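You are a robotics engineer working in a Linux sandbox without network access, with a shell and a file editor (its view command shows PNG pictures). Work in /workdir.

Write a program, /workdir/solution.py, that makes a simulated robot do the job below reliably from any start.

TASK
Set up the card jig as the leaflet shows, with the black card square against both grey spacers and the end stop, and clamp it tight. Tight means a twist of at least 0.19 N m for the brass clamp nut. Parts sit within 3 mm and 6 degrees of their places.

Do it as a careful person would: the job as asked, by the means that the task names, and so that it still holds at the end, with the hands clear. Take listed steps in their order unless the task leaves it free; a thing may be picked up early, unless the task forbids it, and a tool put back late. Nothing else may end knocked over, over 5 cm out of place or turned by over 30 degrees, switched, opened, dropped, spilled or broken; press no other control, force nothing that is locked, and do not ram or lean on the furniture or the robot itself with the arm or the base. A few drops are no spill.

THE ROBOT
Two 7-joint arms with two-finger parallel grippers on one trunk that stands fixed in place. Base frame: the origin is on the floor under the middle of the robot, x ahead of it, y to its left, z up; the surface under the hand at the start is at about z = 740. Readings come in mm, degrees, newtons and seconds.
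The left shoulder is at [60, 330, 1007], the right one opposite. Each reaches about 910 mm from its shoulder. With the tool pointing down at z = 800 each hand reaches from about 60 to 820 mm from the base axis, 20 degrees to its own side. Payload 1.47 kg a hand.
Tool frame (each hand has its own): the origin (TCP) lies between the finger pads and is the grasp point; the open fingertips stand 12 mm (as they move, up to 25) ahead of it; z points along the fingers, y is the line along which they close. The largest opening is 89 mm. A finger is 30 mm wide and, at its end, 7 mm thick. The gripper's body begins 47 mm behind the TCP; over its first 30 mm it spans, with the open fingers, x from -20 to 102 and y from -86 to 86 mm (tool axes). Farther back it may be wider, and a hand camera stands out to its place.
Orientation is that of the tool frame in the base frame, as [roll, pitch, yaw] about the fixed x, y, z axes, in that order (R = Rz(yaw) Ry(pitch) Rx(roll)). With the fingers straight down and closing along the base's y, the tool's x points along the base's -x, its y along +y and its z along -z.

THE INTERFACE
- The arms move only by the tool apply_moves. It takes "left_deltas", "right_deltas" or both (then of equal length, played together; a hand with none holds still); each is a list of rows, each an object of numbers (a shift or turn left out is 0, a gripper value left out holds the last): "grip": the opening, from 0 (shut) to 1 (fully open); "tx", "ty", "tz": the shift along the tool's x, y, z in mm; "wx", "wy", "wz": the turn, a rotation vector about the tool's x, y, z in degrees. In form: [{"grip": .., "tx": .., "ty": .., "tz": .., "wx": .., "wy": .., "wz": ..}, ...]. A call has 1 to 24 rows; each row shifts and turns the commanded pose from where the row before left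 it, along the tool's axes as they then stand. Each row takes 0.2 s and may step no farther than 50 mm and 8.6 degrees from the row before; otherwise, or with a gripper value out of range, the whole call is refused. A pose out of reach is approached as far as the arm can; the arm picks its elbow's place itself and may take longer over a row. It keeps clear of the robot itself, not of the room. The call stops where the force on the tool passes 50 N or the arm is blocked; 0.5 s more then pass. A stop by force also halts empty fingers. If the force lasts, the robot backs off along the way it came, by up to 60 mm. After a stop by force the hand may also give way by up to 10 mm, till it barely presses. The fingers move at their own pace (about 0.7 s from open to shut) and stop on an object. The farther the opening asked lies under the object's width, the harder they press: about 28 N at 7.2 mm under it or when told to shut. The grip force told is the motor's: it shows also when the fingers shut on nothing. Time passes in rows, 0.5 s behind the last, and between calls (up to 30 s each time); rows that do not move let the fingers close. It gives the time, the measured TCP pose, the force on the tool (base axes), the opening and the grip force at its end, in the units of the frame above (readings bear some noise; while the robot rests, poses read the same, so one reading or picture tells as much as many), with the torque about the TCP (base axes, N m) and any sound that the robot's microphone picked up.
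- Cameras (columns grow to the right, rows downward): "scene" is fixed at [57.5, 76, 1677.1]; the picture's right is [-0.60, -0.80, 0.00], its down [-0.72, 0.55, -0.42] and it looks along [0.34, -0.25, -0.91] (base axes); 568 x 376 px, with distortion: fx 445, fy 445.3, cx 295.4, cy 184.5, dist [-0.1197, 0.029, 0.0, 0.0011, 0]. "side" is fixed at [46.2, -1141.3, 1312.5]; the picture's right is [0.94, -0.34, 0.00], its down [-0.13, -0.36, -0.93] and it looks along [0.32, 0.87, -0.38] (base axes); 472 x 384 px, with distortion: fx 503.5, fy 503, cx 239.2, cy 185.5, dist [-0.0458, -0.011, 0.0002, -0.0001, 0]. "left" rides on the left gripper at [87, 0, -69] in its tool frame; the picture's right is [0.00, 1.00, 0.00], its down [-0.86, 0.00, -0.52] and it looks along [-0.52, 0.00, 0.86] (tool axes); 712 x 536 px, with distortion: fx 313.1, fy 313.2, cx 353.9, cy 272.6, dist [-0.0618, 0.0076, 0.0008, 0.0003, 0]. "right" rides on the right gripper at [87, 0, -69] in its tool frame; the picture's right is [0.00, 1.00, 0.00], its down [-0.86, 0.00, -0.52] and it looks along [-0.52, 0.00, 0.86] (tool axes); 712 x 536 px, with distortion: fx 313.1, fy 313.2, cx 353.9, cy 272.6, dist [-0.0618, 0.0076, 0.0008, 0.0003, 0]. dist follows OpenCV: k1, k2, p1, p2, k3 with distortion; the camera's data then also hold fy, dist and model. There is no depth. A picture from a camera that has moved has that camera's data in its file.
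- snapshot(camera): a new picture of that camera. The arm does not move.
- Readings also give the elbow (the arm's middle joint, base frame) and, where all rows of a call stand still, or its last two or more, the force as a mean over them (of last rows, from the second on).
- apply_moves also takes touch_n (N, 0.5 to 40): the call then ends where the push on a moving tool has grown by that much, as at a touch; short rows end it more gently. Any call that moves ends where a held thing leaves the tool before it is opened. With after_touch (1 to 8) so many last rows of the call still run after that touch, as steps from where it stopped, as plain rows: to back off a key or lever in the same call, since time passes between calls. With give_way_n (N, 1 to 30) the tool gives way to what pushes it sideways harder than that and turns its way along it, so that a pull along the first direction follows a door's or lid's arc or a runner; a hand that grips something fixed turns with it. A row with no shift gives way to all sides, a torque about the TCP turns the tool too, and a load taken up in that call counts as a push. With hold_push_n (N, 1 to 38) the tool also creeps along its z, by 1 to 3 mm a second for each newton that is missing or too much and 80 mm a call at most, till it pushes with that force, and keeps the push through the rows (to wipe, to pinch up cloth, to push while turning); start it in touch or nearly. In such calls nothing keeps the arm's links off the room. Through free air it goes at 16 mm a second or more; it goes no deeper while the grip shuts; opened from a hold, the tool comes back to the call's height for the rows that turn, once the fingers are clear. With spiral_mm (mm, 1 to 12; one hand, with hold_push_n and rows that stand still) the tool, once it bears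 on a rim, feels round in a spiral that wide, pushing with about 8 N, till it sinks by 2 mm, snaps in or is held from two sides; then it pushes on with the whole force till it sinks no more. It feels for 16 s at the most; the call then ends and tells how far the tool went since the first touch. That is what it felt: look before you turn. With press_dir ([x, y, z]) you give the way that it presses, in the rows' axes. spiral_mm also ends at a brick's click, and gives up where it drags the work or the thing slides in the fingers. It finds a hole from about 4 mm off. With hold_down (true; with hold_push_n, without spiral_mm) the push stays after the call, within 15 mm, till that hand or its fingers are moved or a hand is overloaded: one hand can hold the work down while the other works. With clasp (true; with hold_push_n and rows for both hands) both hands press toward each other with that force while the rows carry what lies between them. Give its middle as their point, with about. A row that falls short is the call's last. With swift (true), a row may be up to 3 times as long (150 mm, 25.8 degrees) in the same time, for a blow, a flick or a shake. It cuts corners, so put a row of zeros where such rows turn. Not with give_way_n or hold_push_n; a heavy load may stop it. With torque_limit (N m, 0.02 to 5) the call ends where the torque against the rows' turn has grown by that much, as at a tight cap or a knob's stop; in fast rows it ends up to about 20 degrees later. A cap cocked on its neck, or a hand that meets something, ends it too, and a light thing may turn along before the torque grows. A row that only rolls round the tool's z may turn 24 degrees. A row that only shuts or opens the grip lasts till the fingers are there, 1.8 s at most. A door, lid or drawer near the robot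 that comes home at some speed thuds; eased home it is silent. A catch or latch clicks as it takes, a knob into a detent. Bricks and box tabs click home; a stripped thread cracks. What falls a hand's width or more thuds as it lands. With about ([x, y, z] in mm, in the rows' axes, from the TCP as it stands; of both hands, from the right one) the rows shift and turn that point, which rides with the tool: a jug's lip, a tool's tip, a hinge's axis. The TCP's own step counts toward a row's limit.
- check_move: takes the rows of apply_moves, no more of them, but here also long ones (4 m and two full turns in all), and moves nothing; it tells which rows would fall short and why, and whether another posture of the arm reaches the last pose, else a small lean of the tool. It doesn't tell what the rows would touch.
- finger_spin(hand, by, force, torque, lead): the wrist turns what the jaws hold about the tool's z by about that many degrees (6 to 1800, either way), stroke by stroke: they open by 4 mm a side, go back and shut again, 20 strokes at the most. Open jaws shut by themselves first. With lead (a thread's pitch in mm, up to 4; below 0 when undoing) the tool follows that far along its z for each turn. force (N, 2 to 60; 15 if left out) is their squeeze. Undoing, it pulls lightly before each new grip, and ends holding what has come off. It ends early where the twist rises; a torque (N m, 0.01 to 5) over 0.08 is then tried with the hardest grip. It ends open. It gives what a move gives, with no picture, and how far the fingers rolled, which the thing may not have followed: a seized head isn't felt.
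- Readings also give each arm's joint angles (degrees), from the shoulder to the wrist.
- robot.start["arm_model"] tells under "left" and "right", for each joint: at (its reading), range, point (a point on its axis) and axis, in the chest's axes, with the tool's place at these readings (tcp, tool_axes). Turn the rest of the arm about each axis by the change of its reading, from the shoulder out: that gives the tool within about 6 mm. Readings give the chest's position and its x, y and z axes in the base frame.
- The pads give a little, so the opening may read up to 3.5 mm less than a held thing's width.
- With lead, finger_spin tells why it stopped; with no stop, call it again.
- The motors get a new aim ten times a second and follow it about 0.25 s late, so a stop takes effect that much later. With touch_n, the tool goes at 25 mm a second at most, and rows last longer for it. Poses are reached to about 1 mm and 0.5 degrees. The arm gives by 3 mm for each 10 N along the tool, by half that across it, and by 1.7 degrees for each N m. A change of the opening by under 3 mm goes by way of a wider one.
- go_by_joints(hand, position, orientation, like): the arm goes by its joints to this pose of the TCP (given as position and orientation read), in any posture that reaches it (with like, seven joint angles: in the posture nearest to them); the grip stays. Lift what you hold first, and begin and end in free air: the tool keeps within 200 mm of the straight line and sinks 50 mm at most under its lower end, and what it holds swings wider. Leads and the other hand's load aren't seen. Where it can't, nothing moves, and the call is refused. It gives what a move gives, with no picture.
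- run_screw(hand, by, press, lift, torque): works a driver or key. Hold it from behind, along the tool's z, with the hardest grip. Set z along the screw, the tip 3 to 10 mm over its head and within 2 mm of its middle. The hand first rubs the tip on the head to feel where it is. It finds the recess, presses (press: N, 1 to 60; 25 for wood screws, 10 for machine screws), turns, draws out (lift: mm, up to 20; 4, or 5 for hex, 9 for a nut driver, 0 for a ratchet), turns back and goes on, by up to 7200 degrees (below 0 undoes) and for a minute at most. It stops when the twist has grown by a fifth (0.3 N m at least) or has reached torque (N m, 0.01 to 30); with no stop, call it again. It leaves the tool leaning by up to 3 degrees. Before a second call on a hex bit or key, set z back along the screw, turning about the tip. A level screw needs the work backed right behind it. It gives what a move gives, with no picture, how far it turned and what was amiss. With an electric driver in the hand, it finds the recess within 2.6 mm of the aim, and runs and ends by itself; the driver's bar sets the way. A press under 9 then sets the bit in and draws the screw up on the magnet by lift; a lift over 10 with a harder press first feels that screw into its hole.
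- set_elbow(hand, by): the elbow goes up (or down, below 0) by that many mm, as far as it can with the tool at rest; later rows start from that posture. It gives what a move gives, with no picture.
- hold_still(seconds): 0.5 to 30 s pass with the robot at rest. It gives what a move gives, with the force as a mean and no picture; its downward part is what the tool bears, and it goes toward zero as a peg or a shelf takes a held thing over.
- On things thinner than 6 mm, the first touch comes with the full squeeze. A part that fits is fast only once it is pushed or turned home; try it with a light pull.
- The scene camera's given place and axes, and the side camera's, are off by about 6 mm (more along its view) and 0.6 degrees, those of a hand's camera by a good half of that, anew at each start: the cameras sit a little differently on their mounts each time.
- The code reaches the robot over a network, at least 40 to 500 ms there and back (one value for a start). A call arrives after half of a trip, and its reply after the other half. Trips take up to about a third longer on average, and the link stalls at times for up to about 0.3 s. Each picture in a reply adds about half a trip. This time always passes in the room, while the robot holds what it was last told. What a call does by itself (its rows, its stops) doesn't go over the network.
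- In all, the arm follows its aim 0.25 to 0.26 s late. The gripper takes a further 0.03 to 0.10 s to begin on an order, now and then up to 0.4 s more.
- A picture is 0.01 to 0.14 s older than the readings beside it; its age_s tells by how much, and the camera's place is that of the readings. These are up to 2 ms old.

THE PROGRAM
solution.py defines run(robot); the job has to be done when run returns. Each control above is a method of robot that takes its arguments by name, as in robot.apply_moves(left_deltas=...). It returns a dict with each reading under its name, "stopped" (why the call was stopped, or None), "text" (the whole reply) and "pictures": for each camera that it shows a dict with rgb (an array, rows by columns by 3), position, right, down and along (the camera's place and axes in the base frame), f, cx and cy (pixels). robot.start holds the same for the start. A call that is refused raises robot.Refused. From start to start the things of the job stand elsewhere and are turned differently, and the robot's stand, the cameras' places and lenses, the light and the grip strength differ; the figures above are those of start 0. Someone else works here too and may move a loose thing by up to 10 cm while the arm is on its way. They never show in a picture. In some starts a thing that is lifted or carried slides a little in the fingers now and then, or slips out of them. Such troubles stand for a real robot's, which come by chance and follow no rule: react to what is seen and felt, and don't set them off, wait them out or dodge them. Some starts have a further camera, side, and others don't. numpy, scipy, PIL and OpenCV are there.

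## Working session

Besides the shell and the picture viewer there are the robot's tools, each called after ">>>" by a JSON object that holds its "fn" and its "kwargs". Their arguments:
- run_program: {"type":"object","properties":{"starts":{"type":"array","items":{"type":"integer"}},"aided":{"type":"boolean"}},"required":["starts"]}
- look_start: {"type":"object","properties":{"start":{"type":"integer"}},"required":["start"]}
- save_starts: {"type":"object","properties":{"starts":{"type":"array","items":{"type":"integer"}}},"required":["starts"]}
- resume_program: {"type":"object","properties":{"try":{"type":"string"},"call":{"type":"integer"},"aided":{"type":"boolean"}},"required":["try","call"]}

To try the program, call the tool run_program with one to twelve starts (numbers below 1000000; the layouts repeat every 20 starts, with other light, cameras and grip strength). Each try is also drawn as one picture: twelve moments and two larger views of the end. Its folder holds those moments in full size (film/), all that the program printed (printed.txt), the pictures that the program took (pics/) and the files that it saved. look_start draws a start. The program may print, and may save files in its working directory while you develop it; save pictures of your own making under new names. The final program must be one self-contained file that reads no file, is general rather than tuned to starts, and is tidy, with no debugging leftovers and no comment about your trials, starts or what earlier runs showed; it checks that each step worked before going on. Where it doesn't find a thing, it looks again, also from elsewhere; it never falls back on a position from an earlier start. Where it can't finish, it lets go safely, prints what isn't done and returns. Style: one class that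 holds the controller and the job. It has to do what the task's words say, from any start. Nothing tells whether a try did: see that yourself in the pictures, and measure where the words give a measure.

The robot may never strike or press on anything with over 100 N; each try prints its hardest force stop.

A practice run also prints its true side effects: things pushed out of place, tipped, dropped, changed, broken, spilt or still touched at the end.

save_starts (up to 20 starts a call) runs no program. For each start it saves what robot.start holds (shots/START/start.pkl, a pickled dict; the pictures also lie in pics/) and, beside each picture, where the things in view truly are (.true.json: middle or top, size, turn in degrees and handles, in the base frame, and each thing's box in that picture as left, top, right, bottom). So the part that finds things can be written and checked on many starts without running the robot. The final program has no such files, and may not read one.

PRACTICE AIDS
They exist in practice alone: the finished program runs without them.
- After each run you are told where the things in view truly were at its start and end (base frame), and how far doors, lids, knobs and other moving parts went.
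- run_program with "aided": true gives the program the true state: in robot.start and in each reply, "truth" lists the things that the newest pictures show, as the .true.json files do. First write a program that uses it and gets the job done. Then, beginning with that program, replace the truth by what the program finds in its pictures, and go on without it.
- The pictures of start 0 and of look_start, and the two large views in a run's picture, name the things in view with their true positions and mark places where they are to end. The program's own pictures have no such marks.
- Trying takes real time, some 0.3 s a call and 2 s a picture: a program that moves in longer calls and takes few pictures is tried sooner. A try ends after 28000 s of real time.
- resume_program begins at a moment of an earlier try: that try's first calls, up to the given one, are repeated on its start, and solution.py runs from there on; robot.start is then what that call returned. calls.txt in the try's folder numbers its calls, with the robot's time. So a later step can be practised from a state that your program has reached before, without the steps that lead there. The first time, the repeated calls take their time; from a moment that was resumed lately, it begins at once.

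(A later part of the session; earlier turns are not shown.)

>>> {"fn": "run_program", "kwargs": {"starts": [70,77,78,79,60,61,62,63,64,65,67,68], "aided": true}}

```text
start 70: the program ran to its end; ended at 1226 s after 464 calls; force stops 0; side effects: none; picture: runs/019_start70/film.png
truly, at the start (base frame, mm): riser block middle [409.0, 97.0, 754.0], turned -88.0 degrees; end stop middle [446.0, -209.0, 758.0], turned 68.0 degrees; grey spacer middle [607.0, 318.0, 748.0], turned -147.0 degrees; grey spacer middle [615.0, 201.0, 748.0], turned -89.0 degrees; metal card middle [513.0, 95.0, 760.0], turned -90.0 degrees; toe clamp middle [539.0, -206.0, 759.0], turned -18.0 degrees; brass clamp nut middle [378.0, 18.0, 755.0], turned -176.0 degrees; flange stand middle [487.0, 388.0, 787.0], turned -90.0 degrees; suction cup middle [397.0, 345.0, 759.0], turned -90.0 degrees; cup stem middle [505.0, 245.0, 770.0], turned -90.0 degrees; guide bush middle [397.0, 285.0, 758.0], turned -90.0 degrees; suction head board middle [465.0, 375.0, 755.0], turned -90.0 degrees; steel flange nut middle [397.0, 405.0, 755.0], turned -90.0 degrees; steel flange nut middle [397.0, 465.0, 755.0], turned -90.0 degrees; hose fitting middle [505.0, 185.0, 765.0], turned -90.0 degrees; flange disc middle [415.0, 200.0, 752.0], turned -80.0 degrees
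truly, at the end (base frame, mm): riser block middle [471.0, -43.0, 766.0], turned -90.0 degrees; end stop middle [523.0, -43.0, 770.0], turned -91.0 degrees; grey spacer middle [442.0, 0.0, 768.0], turned 143.0 degrees; grey spacer middle [498.0, 0.0, 768.0], turned -24.0 degrees; metal card middle [471.0, -42.0, 772.0], turned -91.0 degrees; toe clamp middle [470.0, -96.0, 770.0], turned -89.0 degrees; brass clamp nut middle [431.0, 74.0, 759.0], turned 30.0 degrees; suction cup middle [397.0, 345.0, 759.0], turned -90.0 degrees; guide bush middle [397.0, 285.0, 758.0], turned -90.0 degrees; steel flange nut middle [397.0, 405.0, 755.0], turned -90.0 degrees; steel flange nut middle [397.0, 465.0, 755.0], turned -90.0 degrees; flange stand middle [487.0, 388.0, 787.0], turned -90.0 degrees; flange disc middle [415.0, 200.0, 752.0], turned -80.0 degrees; suction head board middle [465.0, 375.0, 755.0], turned -90.0 degrees; cup stem middle [505.0, 245.0, 770.0], turned -90.0 degrees; hose fitting middle [505.0, 185.0, 765.0], turned -90.0 degrees
The grey spacer slipped out of the fingers.
The end stop slipped out of the fingers.
The black card slipped out of the fingers.
The toe clamp slipped out of the fingers.
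The brass nut slipped out of the fingers.
Not finished: the brass nut was not found. Still to do: brass nut, clamping.
SUMMARY seated 6 plate [0. 0. 0. 0. 0. 0.]

start 77: the program ran to its end; ended at 1963 s after 699 calls; force stops 0; side effects: none; picture: runs/019_start77/film.png
truly, at the start (base frame, mm): riser block middle [309.0, -53.0, 754.0], turned -88.0 degrees; end stop middle [302.0, -329.0, 758.0], turned 32.0 degrees; grey spacer middle [513.0, 183.0, 748.0], turned -51.0 degrees; grey spacer middle [496.0, 57.0, 748.0], turned -81.0 degrees; metal card middle [413.0, -55.0, 760.0], turned -90.0 degrees; toe clamp middle [483.0, -352.0, 749.0], turned -158.0 degrees; brass clamp nut middle [407.0, -344.0, 755.0], turned 75.0 degrees; cup stem middle [405.0, 95.0, 770.0], turned -90.0 degrees; hose fitting middle [405.0, 35.0, 765.0], turned -90.0 degrees; flange disc middle [315.0, 50.0, 752.0], turned -80.0 degrees; jig plate middle [373.0, -200.0, 771.0], turned -90.0 degrees; guide bush middle [297.0, 135.0, 758.0], turned -90.0 degrees; card jig board middle [365.0, -205.0, 751.0], turned -90.0 degrees; suction cup middle [297.0, 195.0, 759.0], turned -90.0 degrees; flange stand middle [387.0, 238.0, 787.0], turned -90.0 degrees; suction head board middle [365.0, 225.0, 755.0], turned -90.0 degrees
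truly, at the end (base frame, mm): riser block middle [370.0, -193.0, 766.0], turned -90.0 degrees; end stop middle [423.0, -193.0, 770.0], turned -89.0 degrees; grey spacer middle [342.0, -150.0, 768.0], turned -91.0 degrees; grey spacer middle [398.0, -151.0, 768.0], turned 37.0 degrees; metal card middle [370.0, -192.0, 772.0], turned -90.0 degrees; toe clamp middle [371.0, -247.0, 770.0], turned -90.0 degrees; brass clamp nut middle [393.0, -337.0, 759.0], turned 59.0 degrees; steel flange nut middle [297.0, 315.0, 755.0], turned -90.0 degrees; suction arm middle [362.0, 403.0, 761.0], turned 0.0 degrees; flange stand middle [387.0, 238.0, 787.0], turned -90.0 degrees; steel flange nut middle [297.0, 255.0, 755.0], turned -90.0 degrees; suction cup middle [297.0, 195.0, 759.0], turned -90.0 degrees; suction head board middle [365.0, 225.0, 755.0], turned -90.0 degrees; guide bush middle [297.0, 135.0, 758.0], turned -90.0 degrees; cup stem middle [405.0, 95.0, 770.0], turned -90.0 degrees; suction head leaflet middle [357.0, 636.0, 851.0], turned -90.0 degrees
The riser block slipped out of the fingers.
The grey spacer slipped out of the fingers.
The grey spacer slipped out of the fingers.
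The grey spacer slipped out of the fingers.
The end stop slipped out of the fingers.
The black card slipped out of the fingers.
The black card slipped out of the fingers.
The toe clamp slipped out of the fingers.
The toe clamp slipped out of the fingers.
Not finished: the brass nut was not found. Still to do: brass nut, clamping.
SUMMARY seated 6 plate [0. 0. 0. 0. 0. 0.]

start 78: the program ran to its end; ended at 1173 s after 350 calls; force stops 0; side effects: none; picture: runs/019_start78/film.png
truly, at the start (base frame, mm): riser block middle [451.0, 5.0, 754.0], turned 79.0 degrees; end stop middle [510.0, -295.0, 758.0], turned -95.0 degrees; grey spacer middle [649.0, 223.0, 748.0], turned 115.0 degrees; grey spacer middle [653.0, 19.0, 748.0], turned 159.0 degrees; metal card middle [563.0, -5.0, 760.0], turned -90.0 degrees; toe clamp middle [639.0, -167.0, 745.0], turned -97.0 degrees; brass clamp nut middle [600.0, -319.0, 755.0], turned 99.0 degrees; jig plate middle [522.0, -151.0, 771.0], turned -90.0 degrees; card jig board middle [515.0, -155.0, 751.0], turned -90.0 degrees; flange disc middle [465.0, 100.0, 752.0], turned -80.0 degrees; cup stem middle [555.0, 145.0, 770.0], turned -90.0 degrees; guide bush middle [447.0, 185.0, 758.0], turned -90.0 degrees; hose fitting middle [555.0, 85.0, 765.0], turned -90.0 degrees; suction cup middle [447.0, 245.0, 759.0], turned -90.0 degrees; suction head board middle [515.0, 275.0, 755.0], turned -90.0 degrees; steel flange nut middle [447.0, 305.0, 755.0], turned -90.0 degrees
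truly, at the end (base frame, mm): riser block middle [521.0, -143.0, 766.0], turned 90.0 degrees; end stop middle [573.0, -143.0, 770.0], turned 91.0 degrees; grey spacer middle [492.0, -100.0, 768.0], turned 129.0 degrees; grey spacer middle [548.0, -101.0, 768.0], turned -144.0 degrees; metal card middle [521.0, -142.0, 772.0], turned -89.0 degrees; toe clamp middle [521.0, -197.0, 770.0], turned -90.0 degrees; brass clamp nut middle [594.0, -295.0, 759.0], turned 157.0 degrees; steel flange nut middle [447.0, 305.0, 755.0], turned -90.0 degrees; steel flange nut middle [447.0, 365.0, 755.0], turned -90.0 degrees; suction cup middle [447.0, 245.0, 759.0], turned -90.0 degrees; guide bush middle [447.0, 185.0, 758.0], turned -90.0 degrees; flange stand middle [537.0, 288.0, 787.0], turned -90.0 degrees; suction arm middle [512.0, 453.0, 761.0], turned 0.0 degrees; suction head board middle [515.0, 275.0, 755.0], turned -90.0 degrees; flange disc middle [465.0, 100.0, 752.0], turned -80.0 degrees; cup stem middle [555.0, 145.0, 770.0], turned -90.0 degrees
The riser block slipped out of the fingers.
The grey spacer slipped out of the fingers.
The grey spacer slipped out of the fingers.
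The end stop slipped out of the fingers.
The brass nut slipped out of the fingers.
Not finished: the brass nut was not found. Still to do: brass nut, clamping.
SUMMARY seated 6 plate [0. 0. 0. 0. 0. 0.]

start 79: the program ran to its end; ended at 1074 s after 295 calls; force stops 0; side effects: none; picture: runs/019_start79/film.png
truly, at the start (base frame, mm): riser block middle [447.0, 12.0, 754.0], turned 90.0 degrees; end stop middle [527.0, -319.0, 758.0], turned 99.0 degrees; grey spacer middle [649.0, 235.0, 748.0], turned 105.0 degrees; grey spacer middle [653.0, 63.0, 748.0], turned 14.0 degrees; metal card middle [563.0, -5.0, 760.0], turned -90.0 degrees; toe clamp middle [627.0, -299.0, 749.0], turned -164.0 degrees; brass clamp nut middle [425.0, -101.0, 755.0], turned 30.0 degrees; guide bush middle [447.0, 185.0, 758.0], turned -90.0 degrees; suction cup middle [447.0, 245.0, 759.0], turned -90.0 degrees; jig plate middle [522.0, -151.0, 771.0], turned -90.0 degrees; card jig board middle [515.0, -155.0, 751.0], turned -90.0 degrees; steel flange nut middle [447.0, 305.0, 755.0], turned -90.0 degrees; cup stem middle [555.0, 145.0, 770.0], turned -90.0 degrees; flange disc middle [465.0, 100.0, 752.0], turned -80.0 degrees; flange stand middle [537.0, 288.0, 787.0], turned -90.0 degrees; suction head board middle [515.0, 275.0, 755.0], turned -90.0 degrees
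truly, at the end (base frame, mm): riser block middle [519.0, -143.0, 766.0], turned 90.0 degrees; end stop middle [558.0, -249.0, 757.0], turned 1.0 degrees; grey spacer middle [491.0, -102.0, 768.0], turned 100.0 degrees; grey spacer middle [548.0, -101.0, 768.0], turned 87.0 degrees; metal card middle [563.0, -5.0, 760.0], turned -90.0 degrees; toe clamp middle [627.0, -300.0, 749.0], turned -164.0 degrees; brass clamp nut middle [425.0, -101.0, 755.0], turned 30.0 degrees; steel flange nut middle [447.0, 305.0, 755.0], turned -90.0 degrees; steel flange nut middle [447.0, 365.0, 755.0], turned -90.0 degrees; suction cup middle [447.0, 245.0, 759.0], turned -90.0 degrees; guide bush middle [447.0, 185.0, 758.0], turned -90.0 degrees; flange stand middle [537.0, 288.0, 787.0], turned -90.0 degrees; suction arm middle [512.0, 453.0, 761.0], turned 0.0 degrees; suction head board middle [515.0, 275.0, 755.0], turned -90.0 degrees; flange disc middle [465.0, 100.0, 752.0], turned -80.0 degrees; cup stem middle [555.0, 145.0, 770.0], turned -90.0 degrees
The riser block slipped out of the fingers.
The grey spacer slipped out of the fingers.
The end stop slipped out of the fingers.
Not finished: the end stop could not be put in its place. Still to do: end stop, black card, toe clamp, brass nut, clamping.
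SUMMARY seated 3 plate [0. 0. 0. 0. 0. 0.]

start 60: the program ran to its end; ended at 1105 s after 382 calls; force stops 0; side effects: none; picture: runs/019_start60/film.png
truly, at the start (base frame, mm): riser block middle [359.0, -3.0, 754.0], turned -88.0 degrees; end stop middle [437.0, -280.0, 758.0], turned 176.0 degrees; grey spacer middle [549.0, 136.0, 748.0], turned 4.0 degrees; grey spacer middle [559.0, 82.0, 748.0], turned 3.0 degrees; metal card middle [463.0, -5.0, 760.0], turned -90.0 degrees; toe clamp middle [553.0, -277.0, 745.0], turned -69.0 degrees; brass clamp nut middle [322.0, -262.0, 755.0], turned 23.0 degrees; cup stem middle [455.0, 145.0, 770.0], turned -90.0 degrees; hose fitting middle [455.0, 85.0, 765.0], turned -90.0 degrees; guide bush middle [347.0, 185.0, 758.0], turned -90.0 degrees; flange disc middle [365.0, 100.0, 752.0], turned -80.0 degrees; jig plate middle [422.0, -151.0, 771.0], turned -90.0 degrees; card jig board middle [415.0, -155.0, 751.0], turned -90.0 degrees; suction cup middle [347.0, 245.0, 759.0], turned -90.0 degrees; flange stand middle [437.0, 288.0, 787.0], turned -90.0 degrees; suction head board middle [415.0, 275.0, 755.0], turned -90.0 degrees
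truly, at the end (base frame, mm): riser block middle [420.0, -143.0, 766.0], turned -90.0 degrees; end stop middle [379.0, -42.0, 757.0], turned 37.0 degrees; grey spacer middle [392.0, -102.0, 768.0], turned -37.0 degrees; grey spacer middle [449.0, -101.0, 768.0], turned -137.0 degrees; metal card middle [449.0, 0.0, 760.0], turned -72.0 degrees; toe clamp middle [553.0, -277.0, 745.0], turned -69.0 degrees; brass clamp nut middle [322.0, -262.0, 755.0], turned 23.0 degrees; steel flange nut middle [347.0, 305.0, 755.0], turned -90.0 degrees; steel flange nut middle [347.0, 365.0, 755.0], turned -90.0 degrees; suction cup middle [347.0, 245.0, 759.0], turned -90.0 degrees; flange stand middle [437.0, 288.0, 787.0], turned -90.0 degrees; suction arm middle [412.0, 453.0, 761.0], turned 0.0 degrees; suction head board middle [415.0, 275.0, 755.0], turned -90.0 degrees; guide bush middle [347.0, 185.0, 758.0], turned -90.0 degrees; cup stem middle [455.0, 145.0, 770.0], turned -90.0 degrees; flange disc middle [365.0, 100.0, 752.0], turned -80.0 degrees
The riser block slipped out of the fingers.
The grey spacer slipped out of the fingers.
The grey spacer slipped out of the fingers.
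The end stop slipped out of the fingers.
Not finished: the end stop could not be put in its place. Still to do: end stop, black card, toe clamp, brass nut, clamping.
SUMMARY seated 3 plate [0. 0. 0. 0. 0. 0.]

start 61: the program ran to its end; ended at 1372 s after 464 calls; force stops 1, the hardest at 50 N; side effects: none; picture: runs/019_start61/film.png
truly, at the start (base frame, mm): riser block middle [459.0, 47.0, 754.0], turned -88.0 degrees; end stop middle [501.0, -269.0, 758.0], turned -89.0 degrees; grey spacer middle [670.0, 232.0, 748.0], turned 58.0 degrees; grey spacer middle [666.0, 128.0, 748.0], turned -30.0 degrees; metal card middle [563.0, 45.0, 760.0], turned -90.0 degrees; toe clamp middle [570.0, -251.0, 759.0], turned -90.0 degrees; brass clamp nut middle [427.0, -106.0, 755.0], turned -163.0 degrees; guide bush middle [447.0, 235.0, 758.0], turned -90.0 degrees; cup stem middle [555.0, 195.0, 770.0], turned -90.0 degrees; suction cup middle [447.0, 295.0, 759.0], turned -90.0 degrees; flange disc middle [465.0, 150.0, 752.0], turned -80.0 degrees; hose fitting middle [555.0, 135.0, 765.0], turned -90.0 degrees; steel flange nut middle [447.0, 355.0, 755.0], turned -90.0 degrees; suction head board middle [515.0, 325.0, 755.0], turned -90.0 degrees; flange stand middle [537.0, 338.0, 787.0], turned -90.0 degrees; jig plate middle [522.0, -101.0, 771.0], turned -90.0 degrees
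truly, at the end (base frame, mm): riser block middle [516.0, -99.0, 766.0], turned -90.0 degrees; end stop middle [568.0, -100.0, 770.0], turned 90.0 degrees; grey spacer middle [489.0, -58.0, 768.0], turned -48.0 degrees; grey spacer middle [544.0, -58.0, 768.0], turned 59.0 degrees; metal card middle [540.0, 18.0, 748.0], turned -89.0 degrees; toe clamp middle [569.0, -236.0, 759.0], turned -89.0 degrees; brass clamp nut middle [424.0, -93.0, 755.0], turned -162.0 degrees; suction cup middle [447.0, 295.0, 759.0], turned -90.0 degrees; steel flange nut middle [447.0, 355.0, 755.0], turned -90.0 degrees; guide bush middle [447.0, 235.0, 758.0], turned -90.0 degrees; steel flange nut middle [447.0, 415.0, 755.0], turned -90.0 degrees; flange stand middle [537.0, 338.0, 787.0], turned -90.0 degrees; suction head board middle [515.0, 326.0, 755.0], turned -90.0 degrees; flange disc middle [465.0, 150.0, 752.0], turned -80.0 degrees; cup stem middle [555.0, 195.0, 770.0], turned -90.0 degrees; suction arm middle [512.0, 503.0, 761.0], turned 0.0 degrees
The riser block slipped out of the fingers.
The grey spacer slipped out of the fingers.
The grey spacer slipped out of the fingers.
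The end stop slipped out of the fingers.
The black card slipped out of the fingers.
Not finished: the black card could not be put in its place. Still to do: black card, toe clamp, brass nut, clamping.
SUMMARY seated 4 plate [-0.5 -0.4  0.   0.   0.  -0. ]

start 62: the program ran to its end; ended at 1139 s after 358 calls; force stops 2, the hardest at 50 N; side effects: none; picture: runs/019_start62/film.png
truly, at the start (base frame, mm): riser block middle [480.0, 91.0, 752.0], turned 18.0 degrees; end stop middle [376.0, -200.0, 758.0], turned 107.0 degrees; grey spacer middle [499.0, 278.0, 748.0], turned 1.0 degrees; grey spacer middle [510.0, 188.0, 748.0], turned -137.0 degrees; metal card middle [414.0, 94.0, 762.0], turned -91.0 degrees; toe clamp middle [489.0, -186.0, 745.0], turned -83.0 degrees; brass clamp nut middle [281.0, -212.0, 755.0], turned -155.0 degrees; jig plate middle [372.0, -51.0, 771.0], turned -90.0 degrees; card jig leaflet middle [630.0, -59.0, 864.0], turned -91.0 degrees; card jig board middle [365.0, -55.0, 751.0], turned -90.0 degrees; cup stem middle [405.0, 245.0, 770.0], turned -90.0 degrees; hose fitting middle [405.0, 185.0, 765.0], turned -90.0 degrees; flange stand middle [387.0, 388.0, 787.0], turned -90.0 degrees; guide bush middle [297.0, 285.0, 758.0], turned -90.0 degrees; suction head board middle [365.0, 375.0, 755.0], turned -90.0 degrees; suction cup middle [297.0, 345.0, 759.0], turned -90.0 degrees
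truly, at the end (base frame, mm): riser block middle [370.0, -43.0, 766.0], turned -90.0 degrees; end stop middle [422.0, -44.0, 770.0], turned -90.0 degrees; grey spacer middle [342.0, -2.0, 768.0], turned -88.0 degrees; grey spacer middle [398.0, -2.0, 768.0], turned -24.0 degrees; metal card middle [475.0, 65.0, 746.0], turned -19.0 degrees; toe clamp middle [489.0, -186.0, 745.0], turned -83.0 degrees; brass clamp nut middle [281.0, -212.0, 755.0], turned -155.0 degrees; suction cup middle [297.0, 345.0, 759.0], turned -90.0 degrees; guide bush middle [297.0, 285.0, 758.0], turned -90.0 degrees; cup stem middle [405.0, 245.0, 770.0], turned -90.0 degrees; flange stand middle [387.0, 388.0, 787.0], turned -90.0 degrees; suction head board middle [365.0, 375.0, 755.0], turned -90.0 degrees; flange disc middle [315.0, 200.0, 752.0], turned -80.0 degrees; hose fitting middle [405.0, 185.0, 765.0], turned -90.0 degrees; suction arm middle [362.0, 553.0, 761.0], turned 0.0 degrees; metal card middle [619.0, 241.0, 742.0], turned -90.0 degrees
The riser block slipped out of the fingers.
The grey spacer slipped out of the fingers.
The grey spacer slipped out of the fingers.
The end stop slipped out of the fingers.
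Not finished: the black card could not be put in its place. Still to do: black card, toe clamp, brass nut, clamping.
SUMMARY seated 4 plate [0. 0. 0. 0. 0. 0.]

start 63: the program ran to its end; ended at 522 s after 166 calls; force stops 0; side effects: none; picture: runs/019_start63/film.png
truly, at the start (base frame, mm): riser block middle [309.0, 97.0, 754.0], turned -88.0 degrees; end stop middle [309.0, -193.0, 758.0], turned 165.0 degrees; grey spacer middle [503.0, 243.0, 748.0], turned -10.0 degrees; grey spacer middle [500.0, 195.0, 748.0], turned -1.0 degrees; metal card middle [413.0, 95.0, 760.0], turned -90.0 degrees; toe clamp middle [399.0, -181.0, 759.0], turned 148.0 degrees; brass clamp nut middle [485.0, -202.0, 747.0], turned 127.0 degrees; jig plate middle [372.0, -51.0, 771.0], turned -90.0 degrees; cup stem middle [405.0, 245.0, 770.0], turned -90.0 degrees; card jig board middle [365.0, -55.0, 751.0], turned -90.0 degrees; hose fitting middle [405.0, 185.0, 765.0], turned -90.0 degrees; card jig leaflet middle [635.0, -55.0, 864.0], turned -90.0 degrees; guide bush middle [297.0, 285.0, 758.0], turned -90.0 degrees; flange disc middle [315.0, 200.0, 752.0], turned -80.0 degrees; suction cup middle [297.0, 345.0, 759.0], turned -90.0 degrees; flange stand middle [387.0, 388.0, 787.0], turned -90.0 degrees
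truly, at the end (base frame, mm): riser block middle [370.0, -43.0, 766.0], turned -90.0 degrees; end stop middle [309.0, -193.0, 758.0], turned 165.0 degrees; grey spacer middle [399.0, -1.0, 768.0], turned 52.0 degrees; grey spacer middle [496.0, 115.0, 754.0], turned 85.0 degrees; metal card middle [413.0, 95.0, 760.0], turned -90.0 degrees; toe clamp middle [399.0, -181.0, 759.0], turned 148.0 degrees; brass clamp nut middle [485.0, -202.0, 747.0], turned 127.0 degrees; suction cup middle [297.0, 345.0, 759.0], turned -90.0 degrees; guide bush middle [297.0, 285.0, 758.0], turned -90.0 degrees; cup stem middle [405.0, 245.0, 770.0], turned -90.0 degrees; flange stand middle [387.0, 388.0, 787.0], turned -90.0 degrees; steel flange nut middle [297.0, 405.0, 755.0], turned -90.0 degrees; suction head board middle [365.0, 375.0, 755.0], turned -90.0 degrees; steel flange nut middle [297.0, 465.0, 755.0], turned -90.0 degrees; flange disc middle [315.0, 200.0, 752.0], turned -80.0 degrees; hose fitting middle [405.0, 185.0, 765.0], turned -90.0 degrees
truly, parts that move: amber laser shield slides from 0 (shut) to 165 (open) mm: 165 at the start, 165 to 165 on the way, 165 at the end
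The riser block slipped out of the fingers.
The grey spacer slipped out of the fingers.
Not finished: the grey spacer was not found. Still to do: grey spacer, end stop, black card, toe clamp, brass nut, clamping.
SUMMARY seated 2 plate [0. 0. 0. 0. 0. 0.]

start 64: the program ran to its end; ended at 573 s after 186 calls; force stops 0; side effects: none; picture: runs/019_start64/film.png
truly, at the start (base frame, mm): riser block middle [339.0, -8.0, 754.0], turned -170.0 degrees; end stop middle [336.0, -269.0, 758.0], turned 150.0 degrees; grey spacer middle [512.0, 137.0, 748.0], turned 18.0 degrees; grey spacer middle [515.0, 62.0, 748.0], turned 13.0 degrees; metal card middle [413.0, -5.0, 760.0], turned -90.0 degrees; toe clamp middle [508.0, -257.0, 745.0], turned -104.0 degrees; brass clamp nut middle [283.0, -284.0, 755.0], turned -14.0 degrees; card jig leaflet middle [648.0, -161.0, 864.0], turned -89.0 degrees; amber laser shield middle [822.0, -175.0, 1060.0], slid to 165.0 (shut 0.0, open 165.0); hose fitting middle [405.0, 85.0, 765.0], turned -90.0 degrees; cup stem middle [405.0, 145.0, 770.0], turned -90.0 degrees; flange disc middle [315.0, 100.0, 752.0], turned -80.0 degrees; guide bush middle [297.0, 185.0, 758.0], turned -90.0 degrees; suction cup middle [297.0, 245.0, 759.0], turned -90.0 degrees; jig plate middle [373.0, -150.0, 771.0], turned -90.0 degrees; card jig board middle [365.0, -155.0, 751.0], turned -90.0 degrees
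truly, at the end (base frame, mm): riser block middle [346.0, -23.0, 754.0], turned -146.0 degrees; end stop middle [335.0, -269.0, 758.0], turned 150.0 degrees; grey spacer middle [512.0, 137.0, 748.0], turned 18.0 degrees; grey spacer middle [515.0, 62.0, 748.0], turned 13.0 degrees; metal card middle [431.0, -16.0, 759.0], turned -97.0 degrees; toe clamp middle [508.0, -257.0, 745.0], turned -104.0 degrees; brass clamp nut middle [282.0, -284.0, 755.0], turned -14.0 degrees; flange stand middle [387.0, 288.0, 787.0], turned -90.0 degrees; steel flange nut middle [297.0, 305.0, 755.0], turned -90.0 degrees; steel flange nut middle [297.0, 365.0, 755.0], turned -90.0 degrees; suction cup middle [297.0, 245.0, 759.0], turned -90.0 degrees; suction head board middle [365.0, 275.0, 755.0], turned -90.0 degrees; suction arm middle [362.0, 453.0, 761.0], turned 0.0 degrees; guide bush middle [297.0, 185.0, 758.0], turned -90.0 degrees; cup stem middle [405.0, 145.0, 770.0], turned -90.0 degrees; flange disc middle [315.0, 100.0, 752.0], turned -80.0 degrees
truly, parts that move: amber laser shield slides from 0 (shut) to 165 (open) mm: 165 at the start, 165 to 165 on the way, 165 at the end
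The riser block slipped out of the fingers.
Not finished: the riser block could not be put in its place. Still to do: riser block, grey spacer, grey spacer, end stop, black card, toe clamp, brass nut, clamping.
SUMMARY seated 0 plate [0. 0. 0. 0. 0. 0.]

start 65: the program ran to its end; ended at 1064 s after 313 calls; force stops 0; side effects: none; picture: runs/019_start65/film.png
truly, at the start (base frame, mm): riser block middle [377.0, 141.0, 754.0], turned 49.0 degrees; end stop middle [421.0, -159.0, 758.0], turned 139.0 degrees; grey spacer middle [570.0, 294.0, 748.0], turned 20.0 degrees; grey spacer middle [568.0, 230.0, 748.0], turned 10.0 degrees; metal card middle [463.0, 145.0, 760.0], turned -90.0 degrees; toe clamp middle [553.0, -118.0, 745.0], turned 125.0 degrees; brass clamp nut middle [316.0, -79.0, 755.0], turned 112.0 degrees; card jig leaflet middle [703.0, 0.0, 864.0], turned -90.0 degrees; hose fitting middle [455.0, 235.0, 765.0], turned -90.0 degrees; cup stem middle [455.0, 295.0, 770.0], turned -90.0 degrees; flange disc middle [365.0, 250.0, 752.0], turned -80.0 degrees; guide bush middle [347.0, 335.0, 758.0], turned -90.0 degrees; jig plate middle [423.0, 0.0, 771.0], turned -90.0 degrees; card jig board middle [415.0, -5.0, 751.0], turned -90.0 degrees; suction cup middle [347.0, 395.0, 759.0], turned -90.0 degrees; amber laser shield middle [872.0, -25.0, 1060.0], slid to 165.0 (shut 0.0, open 165.0)
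truly, at the end (base frame, mm): riser block middle [420.0, 7.0, 766.0], turned 90.0 degrees; end stop middle [448.0, -116.0, 757.0], turned 69.0 degrees; grey spacer middle [391.0, 48.0, 768.0], turned -16.0 degrees; grey spacer middle [448.0, 48.0, 768.0], turned 87.0 degrees; metal card middle [463.0, 144.0, 760.0], turned -90.0 degrees; toe clamp middle [553.0, -118.0, 745.0], turned 125.0 degrees; brass clamp nut middle [315.0, -79.0, 755.0], turned 112.0 degrees; suction cup middle [347.0, 395.0, 759.0], turned -90.0 degrees; guide bush middle [347.0, 335.0, 758.0], turned -90.0 degrees; steel flange nut middle [347.0, 455.0, 755.0], turned -90.0 degrees; cup stem middle [455.0, 295.0, 770.0], turned -90.0 degrees; flange stand middle [437.0, 438.0, 787.0], turned -90.0 degrees; suction head board middle [415.0, 425.0, 755.0], turned -90.0 degrees; flange disc middle [365.0, 250.0, 752.0], turned -80.0 degrees; hose fitting middle [455.0, 235.0, 765.0], turned -90.0 degrees; suction arm middle [412.0, 603.0, 761.0], turned 0.0 degrees
truly, parts that move: amber laser shield slides from 0 (shut) to 165 (open) mm: 165 at the start, 165 to 165 on the way, 165 at the end
The riser block slipped out of the fingers.
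The grey spacer slipped out of the fingers.
The grey spacer slipped out of the fingers.
The end stop slipped out of the fingers.
Not finished: the end stop could not be put in its place. Still to do: end stop, black card, toe clamp, brass nut, clamping.
SUMMARY seated 3 plate [0. 0. 0. 0. 0. 0.]

start 67: the program ran to its end; ended at 623 s after 152 calls; force stops 0; side effects: none; picture: runs/019_start67/film.png
truly, at the start (base frame, mm): riser block middle [409.0, -3.0, 754.0], turned -88.0 degrees; end stop middle [484.0, -273.0, 758.0], turned -166.0 degrees; grey spacer middle [615.0, 172.0, 748.0], turned -121.0 degrees; grey spacer middle [611.0, 67.0, 748.0], turned -5.0 degrees; metal card middle [513.0, -5.0, 760.0], turned -90.0 degrees; toe clamp middle [601.0, -253.0, 745.0], turned 108.0 degrees; brass clamp nut middle [366.0, -316.0, 755.0], turned -52.0 degrees; cup stem middle [505.0, 145.0, 770.0], turned -90.0 degrees; guide bush middle [397.0, 185.0, 758.0], turned -90.0 degrees; hose fitting middle [505.0, 85.0, 765.0], turned -90.0 degrees; suction cup middle [397.0, 245.0, 759.0], turned -90.0 degrees; flange disc middle [415.0, 100.0, 752.0], turned -80.0 degrees; flange stand middle [487.0, 288.0, 787.0], turned -90.0 degrees; suction head board middle [465.0, 275.0, 755.0], turned -90.0 degrees; steel flange nut middle [397.0, 305.0, 755.0], turned -90.0 degrees; jig plate middle [472.0, -151.0, 771.0], turned -90.0 degrees
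truly, at the end (base frame, mm): riser block middle [467.0, -144.0, 766.0], turned -91.0 degrees; end stop middle [483.0, -273.0, 758.0], turned -166.0 degrees; grey spacer middle [615.0, 172.0, 748.0], turned -121.0 degrees; grey spacer middle [611.0, 67.0, 748.0], turned -5.0 degrees; metal card middle [512.0, -5.0, 760.0], turned -90.0 degrees; toe clamp middle [601.0, -253.0, 745.0], turned 108.0 degrees; brass clamp nut middle [365.0, -316.0, 755.0], turned -52.0 degrees; steel flange nut middle [397.0, 305.0, 755.0], turned -90.0 degrees; steel flange nut middle [397.0, 365.0, 755.0], turned -90.0 degrees; suction cup middle [397.0, 245.0, 759.0], turned -90.0 degrees; flange stand middle [487.0, 288.0, 787.0], turned -90.0 degrees; guide bush middle [397.0, 185.0, 758.0], turned -90.0 degrees; suction arm middle [462.0, 453.0, 761.0], turned 0.0 degrees; suction head board middle [465.0, 275.0, 755.0], turned -90.0 degrees; cup stem middle [505.0, 145.0, 770.0], turned -90.0 degrees; flange disc middle [415.0, 100.0, 752.0], turned -80.0 degrees
The riser block slipped out of the fingers.
Not finished: the riser block was not found. Still to do: riser block, grey spacer, grey spacer, end stop, black card, toe clamp, brass nut, clamping.
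SUMMARY seated 0 plate [0. 0. 0. 0. 0. 0.]

start 68: the program ran to its end; ended at 1301 s after 425 calls; force stops 0; side effects: none; picture: runs/019_start68/film.png
truly, at the start (base frame, mm): riser block middle [309.0, 47.0, 754.0], turned -88.0 degrees; end stop middle [387.0, -254.0, 758.0], turned -12.0 degrees; grey spacer middle [520.0, 265.0, 748.0], turned 127.0 degrees; grey spacer middle [507.0, 98.0, 748.0], turned -153.0 degrees; metal card middle [413.0, 45.0, 760.0], turned -90.0 degrees; toe clamp middle [469.0, -268.0, 749.0], turned 125.0 degrees; brass clamp nut middle [502.0, -144.0, 747.0], turned -141.0 degrees; flange stand middle [387.0, 338.0, 787.0], turned -90.0 degrees; metal card middle [619.0, 191.0, 742.0], turned -90.0 degrees; metal card middle [618.0, 190.0, 740.0], turned -90.0 degrees; cup stem middle [405.0, 195.0, 770.0], turned -90.0 degrees; jig plate middle [372.0, -101.0, 771.0], turned -90.0 degrees; suction head board middle [365.0, 325.0, 755.0], turned -90.0 degrees; card jig board middle [365.0, -105.0, 751.0], turned -90.0 degrees; hose fitting middle [405.0, 135.0, 765.0], turned -90.0 degrees; suction cup middle [297.0, 295.0, 759.0], turned -90.0 degrees
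truly, at the end (base frame, mm): riser block middle [370.0, -93.0, 766.0], turned -90.0 degrees; end stop middle [423.0, -94.0, 770.0], turned -90.0 degrees; grey spacer middle [342.0, -50.0, 768.0], turned 36.0 degrees; grey spacer middle [398.0, -51.0, 768.0], turned 180.0 degrees; metal card middle [370.0, -92.0, 772.0], turned -90.0 degrees; toe clamp middle [369.0, -146.0, 770.0], turned -90.0 degrees; brass clamp nut middle [370.0, -143.0, 788.0], turned -119.0 degrees; flange stand middle [387.0, 338.0, 787.0], turned -90.0 degrees; suction cup middle [297.0, 295.0, 759.0], turned -90.0 degrees; steel flange nut middle [297.0, 355.0, 755.0], turned -90.0 degrees; guide bush middle [297.0, 235.0, 758.0], turned -90.0 degrees; steel flange nut middle [297.0, 415.0, 755.0], turned -90.0 degrees; suction head board middle [365.0, 325.0, 755.0], turned -90.0 degrees; cup stem middle [405.0, 195.0, 770.0], turned -90.0 degrees; suction arm middle [362.0, 503.0, 761.0], turned 0.0 degrees; flange disc middle [315.0, 150.0, 752.0], turned -80.0 degrees
truly, parts that move: amber laser shield slides from 0 (shut) to 165 (open) mm: 165 at the start, 165 to 165 on the way, 165 at the end
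The riser block slipped out of the fingers.
The grey spacer slipped out of the fingers.
The grey spacer slipped out of the fingers.
The end stop slipped out of the fingers.
The toe clamp slipped out of the fingers.
The brass nut slipped out of the fingers.
The card is square and clamped tight.
SUMMARY seated 7 plate [0. 0. 0. 0. 0. 0.]
```

```bash
cd /workdir && wc -l src/* && ls runs | tail -30
```

```text
  384 src/a_geometry.py
  223 src/b_vision.py
  198 src/c_detect.py
  722 src/d_job.py
 1527 total
012_start56
012_start66
012_start72
013_start49
013_start50
013_start53
013_start54
013_start55
013_start56
013_start57
013_start58
013_start59
013_start66
014_start55
015_start55
016_start55
017_start55
018_start55
019_start60
019_start61
019_start62
019_start63
019_start64
019_start65
019_start67
019_start68
019_start70
019_start77
019_start78
019_start79
```

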